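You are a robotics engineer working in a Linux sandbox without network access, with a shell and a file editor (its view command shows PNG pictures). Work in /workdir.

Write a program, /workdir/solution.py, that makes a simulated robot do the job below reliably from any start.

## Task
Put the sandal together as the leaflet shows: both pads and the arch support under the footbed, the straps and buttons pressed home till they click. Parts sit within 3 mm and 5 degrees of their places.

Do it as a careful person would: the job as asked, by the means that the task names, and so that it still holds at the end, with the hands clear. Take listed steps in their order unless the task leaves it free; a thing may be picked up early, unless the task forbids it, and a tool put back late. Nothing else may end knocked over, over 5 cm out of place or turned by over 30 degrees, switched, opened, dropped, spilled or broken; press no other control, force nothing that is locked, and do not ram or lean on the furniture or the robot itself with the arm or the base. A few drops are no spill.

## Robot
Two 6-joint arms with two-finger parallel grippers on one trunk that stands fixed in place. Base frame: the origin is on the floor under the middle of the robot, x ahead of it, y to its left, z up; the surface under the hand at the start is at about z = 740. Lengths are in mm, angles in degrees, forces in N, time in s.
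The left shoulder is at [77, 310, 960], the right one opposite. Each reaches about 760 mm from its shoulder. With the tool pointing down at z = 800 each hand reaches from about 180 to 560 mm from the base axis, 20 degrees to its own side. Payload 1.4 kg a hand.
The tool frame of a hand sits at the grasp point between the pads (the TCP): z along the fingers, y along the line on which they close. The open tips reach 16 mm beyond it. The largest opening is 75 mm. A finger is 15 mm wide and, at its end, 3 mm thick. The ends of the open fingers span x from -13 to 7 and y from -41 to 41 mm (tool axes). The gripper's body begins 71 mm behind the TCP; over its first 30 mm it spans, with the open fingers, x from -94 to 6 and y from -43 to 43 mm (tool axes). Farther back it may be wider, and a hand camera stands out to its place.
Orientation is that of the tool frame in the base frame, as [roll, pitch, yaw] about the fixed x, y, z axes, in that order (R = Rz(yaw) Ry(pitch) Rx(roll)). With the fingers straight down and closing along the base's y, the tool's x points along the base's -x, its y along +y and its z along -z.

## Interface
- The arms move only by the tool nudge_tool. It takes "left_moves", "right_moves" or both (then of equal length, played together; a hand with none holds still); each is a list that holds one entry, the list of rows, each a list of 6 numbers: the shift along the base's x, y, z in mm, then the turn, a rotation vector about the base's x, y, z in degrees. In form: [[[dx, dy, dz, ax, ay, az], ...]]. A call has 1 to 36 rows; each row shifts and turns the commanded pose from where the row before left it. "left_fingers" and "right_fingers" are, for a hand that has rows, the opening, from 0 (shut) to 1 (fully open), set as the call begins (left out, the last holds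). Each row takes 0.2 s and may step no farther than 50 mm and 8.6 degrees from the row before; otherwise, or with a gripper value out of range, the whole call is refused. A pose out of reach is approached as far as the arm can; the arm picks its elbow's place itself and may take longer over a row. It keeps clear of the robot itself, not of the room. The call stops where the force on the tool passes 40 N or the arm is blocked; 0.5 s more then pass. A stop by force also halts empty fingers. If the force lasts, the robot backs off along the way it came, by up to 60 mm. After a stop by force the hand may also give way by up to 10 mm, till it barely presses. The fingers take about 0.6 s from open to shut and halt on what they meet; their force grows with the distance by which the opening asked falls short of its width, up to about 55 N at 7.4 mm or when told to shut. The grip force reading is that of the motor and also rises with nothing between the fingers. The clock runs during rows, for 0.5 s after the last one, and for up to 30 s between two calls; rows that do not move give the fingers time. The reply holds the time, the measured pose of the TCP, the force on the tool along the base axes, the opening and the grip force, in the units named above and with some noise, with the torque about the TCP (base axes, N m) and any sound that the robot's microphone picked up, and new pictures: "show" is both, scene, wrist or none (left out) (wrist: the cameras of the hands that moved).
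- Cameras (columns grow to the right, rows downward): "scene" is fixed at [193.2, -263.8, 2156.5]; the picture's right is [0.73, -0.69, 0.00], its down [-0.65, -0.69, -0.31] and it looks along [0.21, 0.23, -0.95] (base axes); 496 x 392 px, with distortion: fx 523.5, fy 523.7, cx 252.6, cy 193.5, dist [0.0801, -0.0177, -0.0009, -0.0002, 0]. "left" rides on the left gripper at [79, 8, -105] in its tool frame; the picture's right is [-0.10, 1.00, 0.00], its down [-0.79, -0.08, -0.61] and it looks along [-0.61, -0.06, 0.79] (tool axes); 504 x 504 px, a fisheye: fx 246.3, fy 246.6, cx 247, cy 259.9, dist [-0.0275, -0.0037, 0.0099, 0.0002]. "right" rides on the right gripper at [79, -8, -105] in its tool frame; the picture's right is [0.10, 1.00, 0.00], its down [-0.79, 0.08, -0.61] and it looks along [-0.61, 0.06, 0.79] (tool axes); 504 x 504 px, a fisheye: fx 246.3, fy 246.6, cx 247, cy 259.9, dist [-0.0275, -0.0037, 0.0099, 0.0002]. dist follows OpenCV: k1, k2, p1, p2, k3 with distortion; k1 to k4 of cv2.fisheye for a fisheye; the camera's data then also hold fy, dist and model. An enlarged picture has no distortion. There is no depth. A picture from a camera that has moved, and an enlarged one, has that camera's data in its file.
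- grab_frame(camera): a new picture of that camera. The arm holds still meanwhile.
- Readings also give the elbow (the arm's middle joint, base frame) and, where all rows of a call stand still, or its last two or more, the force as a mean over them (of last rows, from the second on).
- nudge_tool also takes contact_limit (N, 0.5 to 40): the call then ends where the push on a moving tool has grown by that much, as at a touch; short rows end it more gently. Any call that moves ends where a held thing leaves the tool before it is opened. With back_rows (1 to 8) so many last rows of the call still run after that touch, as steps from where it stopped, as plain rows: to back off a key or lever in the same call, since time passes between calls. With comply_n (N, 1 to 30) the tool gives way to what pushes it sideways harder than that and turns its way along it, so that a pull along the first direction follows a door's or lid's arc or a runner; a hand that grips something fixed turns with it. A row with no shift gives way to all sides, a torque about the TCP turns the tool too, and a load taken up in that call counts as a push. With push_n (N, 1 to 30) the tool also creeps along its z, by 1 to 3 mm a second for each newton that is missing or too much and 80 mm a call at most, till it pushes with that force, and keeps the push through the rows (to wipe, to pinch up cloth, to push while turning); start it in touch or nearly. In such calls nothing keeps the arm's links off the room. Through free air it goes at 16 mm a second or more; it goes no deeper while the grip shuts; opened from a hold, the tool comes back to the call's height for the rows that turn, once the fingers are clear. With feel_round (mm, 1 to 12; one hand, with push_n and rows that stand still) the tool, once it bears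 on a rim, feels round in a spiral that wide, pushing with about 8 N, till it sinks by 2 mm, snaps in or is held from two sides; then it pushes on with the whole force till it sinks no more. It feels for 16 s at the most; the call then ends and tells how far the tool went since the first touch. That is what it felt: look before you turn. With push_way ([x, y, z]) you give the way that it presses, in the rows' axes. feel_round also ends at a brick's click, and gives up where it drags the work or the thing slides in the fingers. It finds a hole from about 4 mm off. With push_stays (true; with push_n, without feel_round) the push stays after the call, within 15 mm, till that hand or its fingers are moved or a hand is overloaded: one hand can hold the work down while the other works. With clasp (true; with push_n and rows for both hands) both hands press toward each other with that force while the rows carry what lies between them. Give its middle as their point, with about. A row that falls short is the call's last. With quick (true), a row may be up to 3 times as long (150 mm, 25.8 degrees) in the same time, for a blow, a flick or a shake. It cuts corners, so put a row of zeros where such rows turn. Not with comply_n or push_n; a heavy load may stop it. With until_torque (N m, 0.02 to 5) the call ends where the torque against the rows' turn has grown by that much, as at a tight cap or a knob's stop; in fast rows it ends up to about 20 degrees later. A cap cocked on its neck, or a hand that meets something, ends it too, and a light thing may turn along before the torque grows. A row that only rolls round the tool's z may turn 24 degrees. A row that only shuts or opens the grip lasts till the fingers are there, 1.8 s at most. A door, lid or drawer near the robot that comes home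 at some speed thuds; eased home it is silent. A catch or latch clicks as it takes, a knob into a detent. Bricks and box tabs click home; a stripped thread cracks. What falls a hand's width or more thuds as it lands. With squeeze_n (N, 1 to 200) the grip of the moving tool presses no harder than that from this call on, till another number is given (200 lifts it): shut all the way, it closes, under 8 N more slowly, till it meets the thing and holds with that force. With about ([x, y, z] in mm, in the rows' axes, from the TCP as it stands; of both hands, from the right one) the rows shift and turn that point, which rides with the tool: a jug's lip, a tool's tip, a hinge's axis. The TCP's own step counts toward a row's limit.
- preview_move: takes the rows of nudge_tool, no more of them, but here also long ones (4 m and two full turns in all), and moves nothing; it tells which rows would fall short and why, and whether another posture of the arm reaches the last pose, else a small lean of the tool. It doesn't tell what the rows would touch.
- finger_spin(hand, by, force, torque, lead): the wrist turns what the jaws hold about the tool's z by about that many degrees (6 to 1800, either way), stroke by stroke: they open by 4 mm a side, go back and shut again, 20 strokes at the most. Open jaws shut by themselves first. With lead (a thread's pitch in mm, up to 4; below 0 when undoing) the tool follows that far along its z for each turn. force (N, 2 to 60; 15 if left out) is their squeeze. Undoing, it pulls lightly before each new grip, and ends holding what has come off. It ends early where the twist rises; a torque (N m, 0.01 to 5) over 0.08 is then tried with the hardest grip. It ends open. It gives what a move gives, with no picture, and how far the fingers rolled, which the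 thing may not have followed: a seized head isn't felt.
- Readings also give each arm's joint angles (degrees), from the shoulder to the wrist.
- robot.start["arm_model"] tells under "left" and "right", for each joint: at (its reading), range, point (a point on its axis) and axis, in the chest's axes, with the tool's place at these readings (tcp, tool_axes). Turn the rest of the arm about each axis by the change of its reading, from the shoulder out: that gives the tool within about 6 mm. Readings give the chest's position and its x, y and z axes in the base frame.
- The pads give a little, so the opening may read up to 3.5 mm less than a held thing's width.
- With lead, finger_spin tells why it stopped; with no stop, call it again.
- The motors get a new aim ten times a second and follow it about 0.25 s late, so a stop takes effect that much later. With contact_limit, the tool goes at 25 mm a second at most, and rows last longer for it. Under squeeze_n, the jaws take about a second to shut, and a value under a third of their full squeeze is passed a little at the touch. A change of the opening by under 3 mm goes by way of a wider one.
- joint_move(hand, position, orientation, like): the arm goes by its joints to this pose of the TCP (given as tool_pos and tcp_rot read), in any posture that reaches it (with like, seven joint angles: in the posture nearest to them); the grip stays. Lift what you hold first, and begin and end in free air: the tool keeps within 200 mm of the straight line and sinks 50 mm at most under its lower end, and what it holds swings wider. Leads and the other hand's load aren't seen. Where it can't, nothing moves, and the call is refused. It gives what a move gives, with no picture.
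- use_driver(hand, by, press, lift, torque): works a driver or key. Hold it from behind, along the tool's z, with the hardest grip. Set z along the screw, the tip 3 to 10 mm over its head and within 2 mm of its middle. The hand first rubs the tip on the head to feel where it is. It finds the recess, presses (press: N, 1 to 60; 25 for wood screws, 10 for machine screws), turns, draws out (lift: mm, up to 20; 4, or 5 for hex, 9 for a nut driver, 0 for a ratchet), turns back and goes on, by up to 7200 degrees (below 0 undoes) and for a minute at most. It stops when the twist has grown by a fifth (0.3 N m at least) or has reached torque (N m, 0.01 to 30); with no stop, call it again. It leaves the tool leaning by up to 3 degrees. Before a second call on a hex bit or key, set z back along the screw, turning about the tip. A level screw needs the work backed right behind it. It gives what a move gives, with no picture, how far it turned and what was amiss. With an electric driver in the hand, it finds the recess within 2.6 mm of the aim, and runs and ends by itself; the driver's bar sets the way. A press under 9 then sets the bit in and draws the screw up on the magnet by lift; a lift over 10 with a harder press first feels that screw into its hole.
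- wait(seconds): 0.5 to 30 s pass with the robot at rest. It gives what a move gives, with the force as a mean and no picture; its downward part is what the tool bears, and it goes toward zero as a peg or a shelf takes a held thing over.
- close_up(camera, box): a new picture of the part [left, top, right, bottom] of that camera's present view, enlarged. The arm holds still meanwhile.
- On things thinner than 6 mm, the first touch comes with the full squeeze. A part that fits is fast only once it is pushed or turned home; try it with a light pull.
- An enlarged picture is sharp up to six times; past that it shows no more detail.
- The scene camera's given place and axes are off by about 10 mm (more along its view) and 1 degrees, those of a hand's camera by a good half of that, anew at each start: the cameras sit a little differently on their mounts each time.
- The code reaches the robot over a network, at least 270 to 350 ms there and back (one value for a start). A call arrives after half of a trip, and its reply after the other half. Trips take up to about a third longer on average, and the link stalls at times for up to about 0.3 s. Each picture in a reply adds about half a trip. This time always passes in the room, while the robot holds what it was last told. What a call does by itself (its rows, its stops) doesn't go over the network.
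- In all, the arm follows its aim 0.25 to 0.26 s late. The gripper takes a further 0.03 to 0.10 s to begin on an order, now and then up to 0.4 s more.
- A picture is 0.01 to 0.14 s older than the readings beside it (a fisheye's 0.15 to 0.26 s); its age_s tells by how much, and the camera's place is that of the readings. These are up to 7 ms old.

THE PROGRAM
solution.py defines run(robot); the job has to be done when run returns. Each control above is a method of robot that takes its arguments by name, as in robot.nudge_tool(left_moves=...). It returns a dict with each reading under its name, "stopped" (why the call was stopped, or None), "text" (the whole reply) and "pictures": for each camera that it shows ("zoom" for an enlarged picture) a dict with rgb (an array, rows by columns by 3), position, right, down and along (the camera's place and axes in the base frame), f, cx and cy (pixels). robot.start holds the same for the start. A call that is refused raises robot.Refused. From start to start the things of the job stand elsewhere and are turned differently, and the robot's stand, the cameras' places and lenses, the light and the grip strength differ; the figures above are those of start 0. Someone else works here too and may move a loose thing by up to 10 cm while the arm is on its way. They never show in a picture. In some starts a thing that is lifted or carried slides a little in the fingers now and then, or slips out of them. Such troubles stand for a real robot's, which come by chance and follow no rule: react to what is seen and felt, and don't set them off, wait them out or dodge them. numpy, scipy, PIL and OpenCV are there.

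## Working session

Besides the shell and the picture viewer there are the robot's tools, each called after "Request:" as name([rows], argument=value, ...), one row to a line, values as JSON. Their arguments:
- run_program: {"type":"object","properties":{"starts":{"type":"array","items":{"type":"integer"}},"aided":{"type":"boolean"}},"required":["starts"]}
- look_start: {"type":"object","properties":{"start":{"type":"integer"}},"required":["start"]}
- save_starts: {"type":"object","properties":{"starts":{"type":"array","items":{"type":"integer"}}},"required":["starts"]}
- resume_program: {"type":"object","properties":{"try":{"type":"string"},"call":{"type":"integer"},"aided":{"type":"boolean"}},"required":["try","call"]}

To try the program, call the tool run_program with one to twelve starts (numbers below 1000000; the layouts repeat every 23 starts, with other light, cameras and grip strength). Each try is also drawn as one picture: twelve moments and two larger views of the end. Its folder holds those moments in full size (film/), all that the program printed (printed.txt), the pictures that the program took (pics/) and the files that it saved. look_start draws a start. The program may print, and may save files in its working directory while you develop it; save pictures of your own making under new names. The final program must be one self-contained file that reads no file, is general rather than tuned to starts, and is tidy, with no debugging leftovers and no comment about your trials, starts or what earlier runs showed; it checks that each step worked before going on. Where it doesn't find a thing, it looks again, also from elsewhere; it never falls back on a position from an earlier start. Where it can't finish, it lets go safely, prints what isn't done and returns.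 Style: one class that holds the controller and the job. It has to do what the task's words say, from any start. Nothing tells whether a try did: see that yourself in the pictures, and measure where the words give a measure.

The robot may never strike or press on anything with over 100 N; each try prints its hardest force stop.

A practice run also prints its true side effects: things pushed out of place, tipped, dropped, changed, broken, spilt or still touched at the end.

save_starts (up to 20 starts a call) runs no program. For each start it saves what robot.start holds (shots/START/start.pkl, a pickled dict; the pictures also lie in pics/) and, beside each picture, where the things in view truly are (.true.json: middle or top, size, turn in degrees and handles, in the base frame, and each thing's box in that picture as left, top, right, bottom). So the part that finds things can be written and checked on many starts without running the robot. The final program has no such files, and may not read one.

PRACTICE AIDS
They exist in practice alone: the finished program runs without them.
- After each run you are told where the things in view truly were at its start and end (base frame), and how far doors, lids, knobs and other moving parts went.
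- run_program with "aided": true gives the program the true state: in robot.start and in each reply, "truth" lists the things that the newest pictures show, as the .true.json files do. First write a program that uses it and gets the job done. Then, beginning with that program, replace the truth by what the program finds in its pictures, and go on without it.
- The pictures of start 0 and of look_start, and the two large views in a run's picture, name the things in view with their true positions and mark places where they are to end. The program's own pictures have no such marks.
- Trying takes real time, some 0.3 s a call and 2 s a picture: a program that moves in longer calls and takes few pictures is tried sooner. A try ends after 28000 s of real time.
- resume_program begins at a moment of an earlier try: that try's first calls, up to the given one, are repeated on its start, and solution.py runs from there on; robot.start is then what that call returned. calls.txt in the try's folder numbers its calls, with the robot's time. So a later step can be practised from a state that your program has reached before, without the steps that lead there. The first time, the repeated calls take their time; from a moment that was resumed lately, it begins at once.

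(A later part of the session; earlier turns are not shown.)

```bash
cd /workdir && cat src/50_vision.py
```

```text
# ---------------------------------------------------------------- fitting shapes to pictures

def edge_rows(shape, T, view, reach, count):
    """The distances (pixels) from a shape's outline to the picture's edges, and how a step of T changes them."""
    seen = inv(view.pose) @ T
    outline = contour(shape, seen, view, count)
    if len(outline.u) < 4:
        return np.zeros((0, 6)), np.zeros(0), np.zeros(0), np.zeros(0)
    points = apply(seen, outline.P)
    pixels = np.clip(reach * view.cam["f"] / np.median(np.linalg.norm(points, axis=1)), 2, 40)
    offset, clear = find_edges(view, outline, round(pixels))
    slope = np.stack([((project(view.cam, points + 0.01 * a) - outline.u) * outline.n).sum(1) / 0.01
                      for a in np.eye(3)], 1) @ view.pose[:3, :3].T
    lever = outline.P @ T[:3, :3].T
    return np.c_[slope, np.radians(np.cross(lever, slope))], offset, clear, np.full(len(clear), pixels)


def robust_step(J, offset, clear, pixels, stiffness, prior):
    """The step that best meets edge rows and a prior step; its information, and which rows it meets."""
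    step = np.zeros(len(prior))
    for _ in range(4):
        weight = clear / (1 + ((offset - J @ step) / np.maximum(0.5, pixels / 4)) ** 2) / np.maximum(1.5, pixels / 3) ** 2
        information = J.T @ (J * weight[:, None])
        step = np.linalg.solve(information + np.diag(stiffness), J.T @ (weight * offset) + stiffness * prior)
    return step, information, (np.abs(offset - J @ step) < np.maximum(0.8, pixels / 4)) * np.minimum(1, 2 * clear)


def fit(shape, T, views, reaches, spread, count=240, slack=0.01, drift=0.0):
    """Moves a shape from T onto the edges of the views.

    Edges are sought within each of the reaches (mm) in turn. spread tells how far T may be off,
    and slack how far each view. Gives the pose, what the edges tell about it (an information
    matrix), and the share and the number of outline points that lie on an edge.
    """
    start, drift = T, np.zeros((len(views), 3)) + drift
    stiffness = 1 / np.square(np.r_[np.repeat(spread, 6 // len(spread)), np.full(drift.size, slack)])
    for reach in reaches:
        rows = [edge_rows(shape, shift(d) @ T, view, reach, count) for view, d in zip(views, drift)]
        J, *edges = map(np.concatenate, zip(*rows))
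        J = np.c_[J, block_diag(*(row[0][:, :3] for row in rows))]
        step, information, hits = robust_step(J, *edges, stiffness, np.r_[gap(start, T), -drift.ravel()])
        T, drift = moved(T, step[:6]), drift + step[6:].reshape(-1, 3)
    return Record(pose=T, information=information[:6, :6], share=hits.sum() / max(len(hits), 20), hits=hits.sum(), drift=drift)


def best_of(fits):
    return max(fits, key=lambda found: found.share)


# ---------------------------------------------------------------- finding things by their colour

# Each colour's range of log brightness, log red over green and log green over blue, against the table's grey.
COLOURS = {
    "green": ((-0.9, 0.3), (-0.8, -0.17), (0.08, 0.6)), "black": ((-2.5, -0.65), (-0.1, 0.12), (-0.2, 0.1)),
    "white": ((0.35, 1.5), (-0.06, 0.1), (-0.06, 0.12)), "tan": ((-0.4, 0.5), (0.18, 0.36), (0.3, 0.52)),
    "orange": ((-0.8, 0.5), (0.5, 0.9), (0.5, 1.3)), "yellow": ((-0.9, 0.7), (0.08, 0.3), (0.7, 2)),
    "brass": ((-1.2, 0.5), (0.1, 0.45), (0.6, 2)), "red": ((-1.2, 0.3), (0.65, 1.6), (-0.1, 0.3)),
    "blue": ((-1.2, 0.4), (-1, -0.1), (-1, -0.25))}


def likeness(view, colour):
    """How much each pixel looks like a colour (0 to 1)."""
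    if colour not in view.likeness:
        logs = np.log((view.rgb + np.float32(3)) / np.float32(view.grey + 3))
        features = logs @ np.float32([BRIGHT, (1, -1, 0), (0, 1, -1)]).T
        low, high = np.float32(COLOURS[colour]).T
        slack = np.float32([0.3, 0.1, 0.12]) + 0.15 * np.abs(np.clip(0, low, high)) * np.float32([0, 1, 1])
        outside = (features - np.clip(features, low, high)) / slack
        view.likeness = {colour: np.clip(1 - np.sqrt(outside ** 2 @ np.ones(3, np.float32)), 0, 1)}
    return view.likeness[colour]


def plan_view(views, colour, corner, cell, size):
    """The likeness to a colour of a level grid of places from a corner on, as a mean over the views that see them."""
    coarse = np.array(size) // 4 + 1
    x, y = np.meshgrid(*((np.arange(n) * 4 + 1.5) * cell for n in coarse), indexing="ij")
    places = np.c_[x.ravel(), y.ravel(), np.zeros(x.size)] + corner
    total, weight = np.float32(0), np.float32(0.4)
    for view in views:
        pixels = np.float32(project(view.cam, apply(inv(view.pose), places))).reshape(*coarse, 2)
        pixels = cv2.resize(pixels, None, fx=4, fy=4)[:size[0], :size[1]]
        free = cv2.remap(view.unexplained, pixels, None, cv2.INTER_NEAREST)
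        total, weight = total + free * sample(likeness(view, colour), pixels), weight + free
    return total / weight


def explain(views, part):
    """Takes the pixels that show a part out of all further searches."""
    for view in views:
        col, row = np.clip(project(view.cam, apply(inv(view.pose) @ part.pose, part.skin)), 0, 503).astype(int).T
        cover = np.zeros_like(view.mask)
        cover[row, col] = 1
        view.unexplained[(cv2.dilate(cover, np.ones((7, 7))) > 0) & (likeness(view, part.colour) > 0.1)] = 0


def centring(part, T, view):
    """The shift across the line of sight that brings a small part onto the nearest patch of its colour."""
    middle = apply(inv(view.pose) @ T, part.middle)
    pixel, radius = project(view.cam, middle)[0], part.radius * view.cam["f"] / norm(middle)
    spots = np.argwhere((likeness(view, part.colour) > 0.5) & (view.mask == 0))[:, ::-1]
    for _ in range(6):
        near = spots[np.linalg.norm(spots - pixel, axis=1) < 1.2 * radius]
        pixel = near.mean(0) if len(near) else pixel
    return view.pose[:3, :3] @ (rays(view.cam, pixel)[0] * norm(middle) - middle)


def levelled(part, T):
    """The pose next to T in which a part would lie on a level surface."""
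    ups = (part.rests[:, None] @ part.folds)[..., 2, :3].reshape(-1, 3)
    middle = apply(T, part.middle)
    return shift(middle) @ swing(T[:3, :3] @ ups[(ups @ T[2, :3]).argmax()], Z) @ shift(-middle) @ T


def fit_closely(part, T, views, flat):
    """Fits a loose part to enlarged views. On flat ground it takes more to believe that it lies tilted."""
    small, starts = part.radius < 30, [T, levelled(part, T)]
    drift = np.array([centring(part, T, view) for view in views]) if small else 0.0
    if small:
        tilts = [0, 180] + [40, 90, 140] * 6 if len(part.rests) > 1 else [0] + [25] * 6
        turns = about(Z, np.arange(len(tilts)) * 60.0 // 3) @ about(Y, np.array(tilts, float))
        starts = shift(apply(T, part.middle)) @ turns @ shift(-part.middle)
    reaches = (3, 2, 2, 1.5, 1, 0.7) if small else (8, 6, 4, 3, 2, 1.5, 1, 0.7)
    free = best_of(fit(part.shape, start, views, reaches, (8, 20), 140, 3, drift) for start in starts)
    level = best_of(fit(part.shape, levelled(part, start), views, reaches, (8, 8, 8, 0.5, 0.5, 20), 140, 3, drift)
                    for start in (free.pose, starts[0]))
    return level if level.share + (0.2 if flat else 0.02) > free.share else free


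def nearest(views, point, count):
    """The views that show a point from nearest by."""
    def distance(view):
        seen = apply(inv(view.pose), point)
        col, row = np.clip(project(view.cam, seen)[0], 0, 503).astype(int)
        return norm(seen) + (0 if view.unexplained[row, col] else 1000)
    return sorted(views, key=distance)[:count]


def postures(part, count):
    """The ways in which a part may lie at the origin, in count steps round the vertical."""
    yaws = about(Z, np.arange(count) * 360 / count)
    return np.array([yaw @ rest for rest in part.rests
                     for yaw in (yaws if abs(rest[2, 2]) < 0.5 else yaws[:max(1, count // len(part.folds))])])


def guesses(views, colour, marks, poses, low, high, count, surround=40, heights=None):
    """Where between the corners low and high, in one of the poses, marks best stand out in a colour.

    Places under a map of heights do not count.
    """
    radius = np.linalg.norm(marks - marks.mean(0), axis=1).max()
    cell = np.clip(radius / 10, 4, 10)
    points = np.round(apply(poses, marks) / cell).astype(int)
    reach = np.abs(points[..., :2]).max() + 3
    size = np.ceil((np.array(high) - low) / cell).astype(int) + 1
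    corner = np.array(low) - reach * cell
    floor = 0 if heights is None else heights[cells(np.moveaxis(np.indices(size + 2 * reach), 0, -1) * cell + corner)]
    field = {}
    for k in np.unique(points[..., 2]):
        layer = plan_view(views, colour, [*corner, TABLE + k * cell], cell, size + 2 * reach)
        layer -= cv2.GaussianBlur(layer, (0, 0), min(8 + 0.6 * radius, surround) / cell)
        field[k] = np.where(TABLE + k * cell + 12 > floor, layer, -0.1)
    top, best = np.full(size, -1.0), np.zeros(size, int)
    for n, cloud in enumerate(points + [reach, reach, 0]):
        score = sum(field[k][i:i + size[0], j:j + size[1]] for i, j, k in cloud) / len(marks)
        best[score > top] = n
        top = np.maximum(top, score)
    out = []
    for _ in range(count):
        i, j = np.unravel_index(top.argmax(), top.shape)
        out.append((top[i, j], shift(np.r_[low + np.array([i, j]) * cell, TABLE]) @ poses[best[i, j]]))
        cv2.circle(top, (int(j), int(i)), int(min(radius + 5, 2 * surround) / cell), -1, -1)
    return out
```

```bash
cd /workdir && cat src/60_room.py && sed -n 1,430p src/70_job.py
```

```text
# ---------------------------------------------------------------- free space, as a map of heights

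CELL, MAP_CORNER, MAP_SIZE = 2.0, np.array([-150.0, -900.0]), np.array([560, 860])
MARGINS = np.float32([1, 3, 6, 12, 24, 44])


def cells(points):
    index = np.clip((points[..., :2] - MAP_CORNER) / CELL + 0.5, 0, MAP_SIZE - 1).astype(np.int32)
    return index[..., 0], index[..., 1]


def area(points):
    """The map's cells within the convex hull of points."""
    corners = cv2.convexHull(np.column_stack(cells(points)[::-1]))
    return cv2.fillConvexPoly(np.zeros(MAP_SIZE, np.uint8), corners, 1) > 0


def distance_to(region):
    return cv2.distanceTransform(np.uint8(~region), cv2.DIST_L2, 5) * CELL


def on_map(heights, points):
    np.maximum.at(heights, cells(points), points[:, 2])


def swell(heights):
    """The heights with all things grown sideways by each of the margins."""
    layers = [heights]
    for radius in np.diff(np.ceil(MARGINS / CELL), prepend=0).astype(int):
        layers.append(cv2.dilate(layers[-1], cv2.getStructuringElement(cv2.MORPH_ELLIPSE, (2 * radius + 1,) * 2)))
    return layers[1:]


def clearance(room, points):
    """How far points keep from all things in a swollen map, up to the last margin."""
    index, z = np.ravel_multi_index(cells(points), MAP_SIZE), np.float32(points[..., 2])
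    return np.max([np.minimum(z - layer.take(index), margin) for layer, margin in zip(room, MARGINS)], 0)


def crowding(room, poses, openings):
    """A cost for how near a hand in these poses comes to things; its tips may come nearest."""
    wanted = np.clip(3 + 0.2 * (16 - HAND[:, 2]), 0, 16)
    costs = [np.zeros(0)]
    for first in range(0, len(poses), 1000):
        some = slice(first, first + 1000)
        lack = (1 - clearance(room, apply(poses[some], HAND + OPENS * openings[some, None, None])) / wanted).max(-1)
        costs.append(np.where(lack < 0.85, 12 * np.maximum(lack, 0) ** 2, np.inf))
    return np.concatenate(costs)


# ---------------------------------------------------------------- the job

# Where the right hand looks at the table from (x, y, z, pitch, yaw, lean); the left hand mirrors them.
LOOKOUTS = [(240, -300, 1010, 3, 0, 0), (290, -310, 1000, 0, -70, 12), (350, -330, 1000, 5, 80, -32),
            (490, -320, 1090, 38, 60, -15), (460, -310, 1060, 30, 0, 0), (520, -110, 1090, 35, -60, 0),
            (300, -110, 1010, 8, 15, 0), (310, -240, 900, -8, -15, 0)]
APPROACH = 35.0  # from how far back a hand comes to a part, or with it to its place
REGRIP = 14.0  # the cost of setting a part down on its way
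PULL = 11.0  # a sole that costs more to grip is first drawn nearer
ATTEMPTS = 6
RISES = [(0, 0), (50, 0), (110, 20), (190, 60)]  # up and toward the shoulder, at either end of a way


class SandalJob:
    def __init__(self, robot):
        self.robot = robot
        self.readings = robot.start
        self.arms = [self.make_arm(hand, side) for hand, side in zip(HANDS, (1, -1))]
        self.outsole = make_outsole()
        self.steps = make_steps()
        self.footbed = self.steps[3]
        self.boards = [make_board(), make_board()]
        self.leaflet = make_leaflet()
        self.parts = [self.outsole] + self.steps
        self.sockets = np.zeros(MAP_SIZE, bool)
        self.chest = np.array(robot.start["chest position"])
        self.anchors, self.sightings = [], []
        self.clicked = False
        self.setbacks = (RuntimeError, robot.Refused)

    def make_arm(self, hand, side):
        start = self.robot.start
        pivots = start["arm_model"][hand]["point"]
        arm = Record(hand=hand, side=side, base=shift(np.add(start["chest position"], [*pivots[0][:2], pivots[1][2]])),
                     errors=USUAL_ERRORS.copy(), lag=np.zeros(6), sag=np.zeros(6), samples=0, parked=False,
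                     held=None, grip=None, span=0.0, lens=start["pictures"][hand], grey=np.full(3, 110, np.float32))
        arm.goal = self.joints(arm)
        arm.mount = frame(CAMERA_AT * [1, side, 1], *(inv(self.read_tool(arm)) @ camera_pose(arm.lens))[:3, :3].T)
        return arm

    # ------------------------------------------------------------ readings and motion

    def read_tool(self, arm):
        roll, pitch, yaw = self.readings[f"{arm.hand}_tcp_rot"]
        return shift(self.readings[f"{arm.hand}_tool_pos"]) @ about(Z, yaw) @ about(Y, pitch) @ about(X, roll)

    def joints(self, arm):
        return joints_at(inv(arm.base) @ self.read_tool(arm))

    def width(self, arm):
        return self.readings[f"{arm.hand}_gripper_width"]

    def tool(self, arm, q=None):
        """Where the tool truly is, now or at these joint readings."""
        return true_tool(arm.base, self.joints(arm) if q is None else q, arm.errors)

    def joints_for(self, arm, pose, exact=True):
        """The joint readings at which the tool truly has this pose."""
        q = joints_at(inv(moved(arm.base, arm.errors[12:18])) @ pose @ shift(-arm.errors[18:]))
        return q - (deflection(q - arm.errors[:6], arm.errors) if exact else arm.errors[:6])

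    def nudge(self, arm, rows, opening=None, **options):
        """Plays rows of any number. A stop or the loss of the held part is a setback."""
        if opening is not None:
            options[f"{arm.hand}_fingers"] = float(np.clip(opening / FULL_OPENING, 0, 1))
        for first in range(0, len(rows), 36):
            options[f"{arm.hand}_moves"] = [np.round(rows[first:first + 36], 4).tolist()]
            self.readings = self.robot.nudge_tool(**options)
            self.listen(arm)
            if arm.held and self.width(arm) < arm.span / 2:
                part, arm.held = arm.held, None
                raise RuntimeError(f"the {part.name} has slipped out of the {arm.hand} hand")
            if self.readings["stopped"]:
                raise RuntimeError(self.readings["stopped"])

    def listen(self, arm):
        """Notes whether the held part has clicked home. What pops out is the fastened part nearest to the hand."""
        heard = self.readings.get("heard") or ""
        fastened = [part for part in self.steps if part.seated and part.clicks]
        if "pop" in heard and "snap" not in heard and not (self.clicked and arm.held) and fastened:
            part = min(fastened, key=lambda part: norm(apply(part.pose, part.middle) - self.tool(arm)[:3, 3]))
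            part.seated = False
            raise RuntimeError(f"the {part.name} has come loose")
        if "snap" in heard or "pop" in heard:
            self.clicked = heard.rfind("snap") > heard.rfind("pop")

    def start_afresh(self, arm):
        """Counts further moves from where the hand is, wherever its command lies."""
        arm.goal, arm.sag, arm.samples = self.joints(arm), np.zeros(6), 0

    def drive(self, arm, path, opening=None):
        """Plays joint readings, one a row. The command leads each joint by its sag and by its friction."""
        commands = [arm.goal + arm.sag + arm.lag]
        for q in path:
            arm.lag = np.where(np.abs(q - arm.goal) > 0.04, np.sign(q - arm.goal) * FRICTION, arm.lag)
            arm.goal = q
            commands.append(q + arm.sag + arm.lag)
        poses = chain(commands)[:, 6]
        rows = gap(poses[1:], poses[:-1])
        parts = np.int32(np.maximum(np.linalg.norm(rows[:, :3], axis=1) / 49, np.linalg.norm(rows[:, 3:], axis=1) / 8.5)) + 1
        self.nudge(arm, np.repeat(rows / parts[:, None], parts, 0), opening)

    def glide(self, arm, pose, pace=10.0):
        """Goes along a straight line, by pace in each row."""
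        start = self.tool(arm, arm.goal)
        step = gap(pose, start)
        rows = int(max(norm(step[:3]) / pace, norm(step[3:]) / 4)) + 1
        self.drive(arm, self.joints_for(arm, moved(start, np.outer(np.arange(1, rows + 1) / rows, step))))

    def close_in(self, arm, pose, way=-Z):
        """Comes to a pose as if moving along way, and learns how far the joints sag there.

        Every joint takes a run-up, so that its friction is known.
        """
        q = self.joints_for(arm, pose)
        run_up = np.where(self.joints_for(arm, shift(way) @ pose) < q, -RUN_UP, RUN_UP)
        self.drive(arm, [q - run_up, q - run_up / 2, q])
        arm.samples = min(arm.samples + 1, 4)
        short = (arm.goal - self.joints(arm)) / arm.samples
        arm.sag, arm.goal = arm.sag + short, arm.goal - short

    def press(self, arm, force, rows):
        """Lets the hand creep straight down for so many rows, or back, till it pushes with this force."""
        before = self.joints(arm)
        self.nudge(arm, np.zeros((rows, 6)), push_n=force, push_way=[0, 0, -1])
        arm.goal = arm.goal + self.joints(arm) - before

    def set_fingers(self, arm, opening):
        self.nudge(arm, np.zeros((3, 6)), opening)

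    def joint_path(self, arm, stations):
        """Joint readings from here through the stations, one for each row."""
        path = [arm.goal]
        for q in stations:
            poses = chain(np.linspace(path[-1], q, 21))[:, 6]
            steps = gap(poses[1:], poses[:-1])
            rows = 20 * max(np.linalg.norm(steps[:, :3], axis=1).max() / 40, np.linalg.norm(steps[:, 3:], axis=1).max() / 7)
            path += list(np.linspace(path[-1], q, int(rows) + 2)[1:])
        return np.array(path[1:])

    def lifted(self, arm, q, up, back):
        tool = self.tool(arm, q)
        inward = unit((arm.base - tool)[:3, 3] * [1, 1, 0])
        return np.clip(self.joints_for(arm, shift(Z * up + inward * back) @ tool), LOW + 1, HIGH - 1) if up else q

    def route(self, arm, goal):
        """Stations of a short way to the joint readings goal that keeps clear of everything."""
        start, room = self.joints(arm), self.room(arm)
        points = HAND + OPENS * FULL_OPENING * 0.6
        if arm.held:
            points = np.vstack([points, apply(inv(arm.grip), arm.held.skin[:100])])
        firsts, lasts = ([self.lifted(arm, q, *rise) for rise in RISES] for q in (start, goal))
        routes = np.array([[start, a, b, c, goal] for a in firsts for c in lasts
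                           for b in ((a + c) / 2, self.lookout(arm, 0), np.r_[(a + c)[0] / 2, self.lookout(arm, 0)[1:]])])
        tools = self.tool(arm, np.linspace(routes[:, :-1], routes[:, 1:], 10, axis=2))
        steps = gap(tools[:, :, 1:], tools[:, :, :-1])
        length = np.linalg.norm(steps * [1, 1, 1, 2, 2, 2], axis=-1)
        lack = MARGINS[-1] - clearance(room, apply(tools[:, :, 1:], points)).min(-1)
        return routes[(length * (1 + (np.minimum(lack, 70) / 16) ** 4)).sum((1, 2)).argmin(), 1:]

    def travel(self, arm, goal, opening=None):
        """Takes a hand to the joint readings goal, the other one waiting out of its way."""
        for other in self.arms:
            if other is not arm and not other.parked:
                self.park(other)
        self.follow_route(arm, goal, opening)

    def follow_route(self, arm, goal, opening=None):
        arm.parked = False
        self.start_afresh(arm)
        self.drive(arm, [*self.joint_path(arm, self.route(arm, goal)), goal], opening)

    def park(self, arm):
        self.follow_route(arm, self.lookout(arm, 0))
        arm.parked = True

    def lookout(self, arm, k):
        x, y, z, pitch, yaw, lean = LOOKOUTS[k]
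        return self.joints_for(arm, shift((x, -y * arm.side, z)) @ about(Y, -pitch) @ down(-yaw * arm.side, lean))

    # ------------------------------------------------------------ free space

    def standing(self, without=()):
        """The parts whose places are known and that no hand holds."""
        held = [part for arm in self.arms if arm.held for part in self.with_contents(arm.held)]
        away = [part.name for part in (*without, *held)]
        return [part for part in self.parts if part.pose is not None and part.name not in away]

    def with_contents(self, part):
        return [part] + [other for other in self.steps if other.seated and part is self.outsole]

    def table_top(self):
        """The cells that are surely on the table: those between the things that lie on it."""
        return area(np.vstack([apply(thing.pose, thing.skin[:400]) for thing in self.boards + self.standing()]))

    def leaflet_heights(self):
        top = self.leaflet.shape.V.max(0)
        x, y = np.moveaxis((np.moveaxis(np.indices(MAP_SIZE), 0, -1) * CELL + MAP_CORNER - self.leaflet.pose[:2, 3]) @ self.leaflet.pose[:2, :2], -1, 0)
        return np.float32(TABLE + np.clip(x / top[0], 0, 1) * top[2] * (np.abs(y) < top[1] + 3))

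    def ground(self):
        """The heights of all that stays in place. Far from the known table there may be walls."""
        heights = np.full(MAP_SIZE, TABLE, np.float32)
        if self.leaflet.pose is not None:
            shoulders = area(np.array([(0, -330), (0, 330), (200, 330), (200, -330)]))
            known = area(np.argwhere(self.table_top() | shoulders)[::20] * CELL + MAP_CORNER)
            heights += np.maximum(0, distance_to(known) - 70) ** 2 / 25
            for board in self.boards:
                heights[area(apply(board.pose, board.shape.V))] = BOARD_TOP
            heights[self.sockets] = SOCKET_TOP
            heights = np.maximum(heights, self.leaflet_heights())
        heights[area(self.chest + box(*CHEST, 1000))] = self.chest[2] + CHEST[1, 2]
        return heights

    def heights(self, without=()):
        heights = self.ground()
        for part in self.standing(without):
            on_map(heights, apply(part.pose, part.skin))
        return heights

    def room(self, arm, without=()):
        """What a hand has to keep clear of, the other hand in its waiting place included."""
        heights = self.heights(without)
        other = self.arms[arm is self.arms[0]]
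        heights[area(apply(self.tool(other, self.lookout(other, 0)), HAND))] = 1300
        return swell(heights)

    def settled(self, part, T):
        """A measured pose, raised or lowered till the part rests on what is under it."""
        points = apply(T, part.skin)
        under = cv2.erode(self.heights(self.with_contents(part)), np.ones((5, 5)))
        return raised(T, np.clip((under[cells(points)] - points[:, 2]).max(), -10, 6))

    def vantage(self, part, earlier=()):
        """A hand and its joint readings for a good look at a part, from elsewhere than the earlier views."""
        best, point = (np.inf, None, None), apply(part.pose, part.middle)
        pitch, yaw, distance = (a.ravel() for a in np.meshgrid([-20, 0, 15, 30, 45], range(-90, 91, 30), [0, 50, 110, 200]))
        distance = distance + max(210, 2.2 * part.radius)
        for arm in self.arms:
            turns = about(Z, heading(point - arm.base[:3, 3])) @ about(Y, -pitch) @ about(Z, yaw) @ down()
            poses = shift(point) @ turns @ shift(-apply(arm.mount, np.outer(distance, (0, -0.3, 0.95))))
            q = self.joints_for(arm, poses)
            toward = unit((poses @ arm.mount)[:, :3, 3] - point)
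            room = self.room(arm, [part])
            free = clearance(room, apply(poses, HAND + OPENS * FULL_OPENING)).min(-1)
            sight = clearance(room, point + toward[:, None] * np.outer(distance, np.linspace(0.12, 0.9, 25))[..., None]).min(-1)
            cost = strain(q) + (44 - free) ** 2 / 100 + 10 * np.clip(1 - sight / 12, 0, 2) + distance / 50 + 10 * (1 - toward[:, 2]) + arm.parked
            for view in earlier:
                cost += 8 * np.exp(-(np.linalg.norm(toward - unit(view.pose[:3, 3] - point), axis=1) / 0.6) ** 2)
            if cost.min() < best[0] and not arm.held:
                best = (cost.min(), arm, q[cost.argmin()])
        return best[1:]

    # ------------------------------------------------------------ pictures

    def view(self, arm, cam):
        """A hand camera's picture, with the joint readings and the opening that belong to it."""
        view = make_view(cam, self.tool(arm) @ arm.mount)
        view.arm, view.q, view.width = arm, self.joints(arm), self.width(arm)
        view.mask = self.robot_mask(view)
        view.grey, view.likeness, view.unexplained = arm.grey, {}, 1 - view.mask
        return view

    def robot_mask(self, view):
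        """Where the robot itself, or the rim of the lens, fills a view."""
        to_camera = inv(view.pose)
        clouds = [apply(inv(view.arm.mount), piece) for piece in hand_pieces(view.width)[2:-1]]
        edges = np.linspace(*CHEST[:, 1], 12)
        clouds += [apply(to_camera, self.chest + box((CHEST[0, 0], a, CHEST[0, 2]), (CHEST[1, 0], b, CHEST[1, 2]), 40))
                   for a, b in zip(edges, edges[1:])]
        for arm in self.arms:
            frames = arm.base @ chain(self.joints(arm))
            clouds += [apply(to_camera, middle + ball(ARM_RADIUS)) for middle in arm_balls(frames)[:10 if arm is view.arm else 12]]
            if arm is not view.arm:
                clouds += [apply(to_camera @ frames[6], piece) for piece in hand_pieces(self.width(arm))]
        clouds += [apply(inv(view.arm.mount), piece) for piece in hand_pieces(view.width)[:2]]
        mask = cv2.dilate(np.uint8(cv2.blur(view.rgb.max(2), (5, 5)) < 7), np.ones((13, 13)))
        for cloud in clouds:
            cloud = cloud[unit(cloud)[:, 2] > 0.2]
            if len(cloud) > 2:
                cv2.fillConvexPoly(mask, cv2.convexHull(np.int32(np.round(project(view.cam, cloud)))), 1)
        return cv2.dilate(mask, np.ones((5, 5)))

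    def picture(self, arm):
        return self.view(arm, self.robot.grab_frame(camera=arm.hand)["pictures"][arm.hand])

    def close_up(self, arm, points):
        """An enlarged picture round points that are given in the camera's axes."""
        pixels = np.clip(project(arm.lens, points), 0, 503)
        half = np.clip(np.ptp(pixels, axis=0).max() / 2 + 6, 42, 125)
        middle = np.clip((pixels.min(0) + pixels.max(0)) / 2, half, 503 - half)
        frame_box = [int(v) for v in (*(middle - half), *(middle + half))]
        return self.view(arm, self.robot.close_up(camera=arm.hand, box=frame_box)["pictures"]["zoom"])

    def look_at(self, arm, points):
        """A picture that shows these points, enlarged if they allow it."""
        points = apply(inv(self.tool(arm) @ arm.mount), points)
        return self.close_up(arm, points) if np.ptp(project(arm.lens, points), axis=0).max() < 300 else self.picture(arm)

    # ------------------------------------------------------------ calibration

    def fit_mount(self, arm, views):
        """Finds how the camera sits on the hand from pictures of the fingers."""
        nominal = arm.mount
        for reach in 6, 6, 5, 4, 3, 2, 1.5, 1, 0.6:
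            rows = [edge_rows(finger_shape(view.width), np.eye(4), make_view(view.cam, arm.mount), reach, 200) for view in views]
            J, offset, clear, pixels = map(np.concatenate, zip(*rows))
            J = -np.c_[J[:, :3], J[:, 3:] - np.radians(np.cross(arm.mount[:3, 3], J[:, :3]))]
            step, _, _ = robust_step(J, offset, clear, pixels, np.repeat([0.3, 10], 3), gap(nominal, arm.mount))
            arm.mount = moved(arm.mount, step)

    def sight(self, view, anchor, found):
        """Notes where a view shows a thing that lies flat, the anchor with this number."""
        floor = np.diag(np.repeat([0.5, 0.15], 3) ** 2)
        noise = np.linalg.inv(found.information + 1e-5 * np.eye(6)) + floor
        self.sightings.append(Record(arm=view.arm, q=view.q, anchor=anchor, root=np.linalg.inv(np.linalg.cholesky(noise)),
                                     seen=view.arm.mount @ inv(view.pose) @ found.pose))

    def calibrate(self):
        """Fits the errors of both arms, and the places of the anchors, to all sightings."""
        if not self.sightings:
            return
        hand = np.array([HANDS.index(sighting.arm.hand) for sighting in self.sightings])
        base = np.array([arm.base for arm in self.arms])[hand]
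        q, anchor, root, seen = (np.array([getattr(s, key) for s in self.sightings]) for key in ("q", "anchor", "root", "seen"))
        n = len(USUAL_ERRORS)

        def unpack(x):
            steps = np.zeros((len(self.anchors), 6))
            steps[:, [0, 1, 5]] = x[2 * n:].reshape(-1, 3) * [100, 100, 30]
            return USUAL_ERRORS + x[:2 * n].reshape(2, n) * ERROR_SPREAD, moved(np.array(self.anchors), steps)

        def misfit(x):
            errors, anchors = unpack(x)
            off = np.einsum("nij,nj->ni", root, gap(true_tool(base, q, errors[hand]) @ seen, anchors[anchor]))
            return np.r_[x, (off / (1 + (off ** 2).sum(1, keepdims=True) / 20) ** 0.35).ravel()]

        first = [(arm.errors - USUAL_ERRORS) / ERROR_SPREAD for arm in self.arms] + [np.zeros(3 * len(self.anchors))]
        errors, anchors = unpack(least_squares(misfit, np.concatenate(first), ftol=1e-4, max_nfev=15).x)
        self.anchors = list(anchors)
        for arm, values in zip(self.arms, errors):
            arm.errors = values

    def find_boards(self, views):
        """Finds both boards and calibrates the arms by them."""
        board = self.boards[0]
        poses = raised(postures(board, 48), BOARD_TOP - TABLE)
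        self.anchors = [T for _, T in guesses(views, "green", board.skin[:90], poses, (50, -700), (750, 600), 2, 100)]
        for reaches in (30, 30, 20, 12, 6), (12, 6, 3), (4, 2, 1):
            self.sightings = []
            for view in views:
                view.pose = self.tool(view.arm, view.q) @ view.arm.mount
                for k, T in enumerate(self.anchors):
                    found = fit(board.shape, T, [view], reaches, (reaches[0], reaches[0] / 6))
                    if found.share > 0.45 and found.hits > 40:
                        self.sight(view, k, found)
            self.calibrate()
        for view in views:
            view.pose = self.tool(view.arm, view.q) @ view.arm.mount
        for board, T in zip(self.boards, self.anchors):
            board.pose = T

    def measure_grey(self, views):
        """Takes the table's grey, as each hand camera shows it, from between and round the boards."""
        a, b = (board.pose for board in self.boards)
        rim = np.c_[np.vstack([oblong(300, 300, 20), circle(205)]), np.zeros(56)]
        places = np.vstack([apply(a, rim), apply(b, rim), apply(shift((a + b)[:3, 3] / 2), rim * 0.6)])
        for arm in self.arms:
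            colours = []
            for view in (view for view in views if view.arm is arm):
                col, row = np.clip(project(view.cam, apply(inv(view.pose), places)), 0, 503).astype(int).T
                colours.append(view.rgb[row, col][view.mask[row, col] == 0])
            colours = np.vstack(colours) + 3.0
            tints = np.log(colours / colours.mean(1, keepdims=True))
            arm.grey = np.median(colours[np.linalg.norm(tints - np.median(tints, 0), axis=1) < 0.08], 0) - 3
        for view in views:
            view.grey, view.likeness = view.arm.grey, {}

    # ------------------------------------------------------------ finding the parts

    def look_round(self, calibrating=False):
        """Pictures of the whole table from the lookouts of both hands."""
        views = []
        for arm in self.arms:
            own = []
            for k in range(len(LOOKOUTS)):
                self.travel(arm, self.lookout(arm, k), FULL_OPENING)
                own.append(self.picture(arm))
            if calibrating:
                fingers = [self.close_up(arm, apply(inv(arm.mount), finger_rings(FULL_OPENING)[:, :6].reshape(-1, 3)))]
                self.travel(arm, self.lookout(arm, 0), 20)
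                fingers.append(self.close_up(arm, apply(inv(arm.mount), finger_rings(20)[:, :7].reshape(-1, 3))))
                self.fit_mount(arm, own[-3:] + fingers)
            views += own
        return views

    def find_leaflet(self, views):
        right, left = sorted((board.pose[:3, 3] for board in self.boards), key=lambda middle: middle[1])
        facing = heading(left - right) - 90
        middle = ((left + right) / 2 + about(Z, facing)[:3, 0] * 200)[:2]
        (_, T), = guesses(views, "white", self.leaflet.border, about(Z, facing + np.arange(-45, 46, 3.0)), middle - 300, middle + 300, 1)
        self.leaflet.pose = fit(self.leaflet.shape, T, views, (20, 12, 6, 4), (30, 30, 5, 0.3, 1, 10), 80).pose

    def find_part(self, part, views):
        """The pose in which a part best meets what is still unexplained in the views."""
        middles = np.array([board.pose[:2, 3] for board in self.boards])
        poses = raised(postures(part, 48) if part.radius > 30 else part.rests[:1], CAVITY_FLOOR if part.seated else 4)
        options = guesses(views, part.colour, part.skin[:90], poses, middles.min(0) - 280, middles.max(0) + 280, 14,
                          heights=self.leaflet_heights())
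        best = -np.inf, options[0][1]
        for score, T in options:
            if np.sqrt(max(score, 0)) * 0.85 > best[0]:
                found = fit(part.shape, T, nearest(views, T[:3, 3], 7), (10, 7, 5, 3, 2), (8, 10), 60, 1)
                doubts = sum(norm(apply(found.pose, part.middle) - place) < 25 for place in part.missed)
                best = max(best, (np.sqrt(max(score, 0)) * found.share * 0.6 ** doubts, found.pose), key=lambda option: option[0])
        self.note("find", part, Record(score=best[0], at=best[1][:3, 3].round()))
        return best[1]

    def find_parts(self, views):
        """Finds the outsole, by the footbed where that covers it, and then all loose parts."""
        explain(views, self.leaflet)
        mark = self.footbed if self.footbed.seated else self.outsole
        self.put(self.outsole, self.find_part(mark, views) @ inv(mark.seat))
        for part in sorted(self.parts, key=lambda part: (not part.seated, -part.radius)):
            if not part.seated and part is not self.outsole:
                part.pose = self.find_part(part, views)
            explain(views, part)

    def find_sockets(self, views):
        boards = np.logical_or(*(area(apply(board.pose, board.shape.V)) for board in self.boards))
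```

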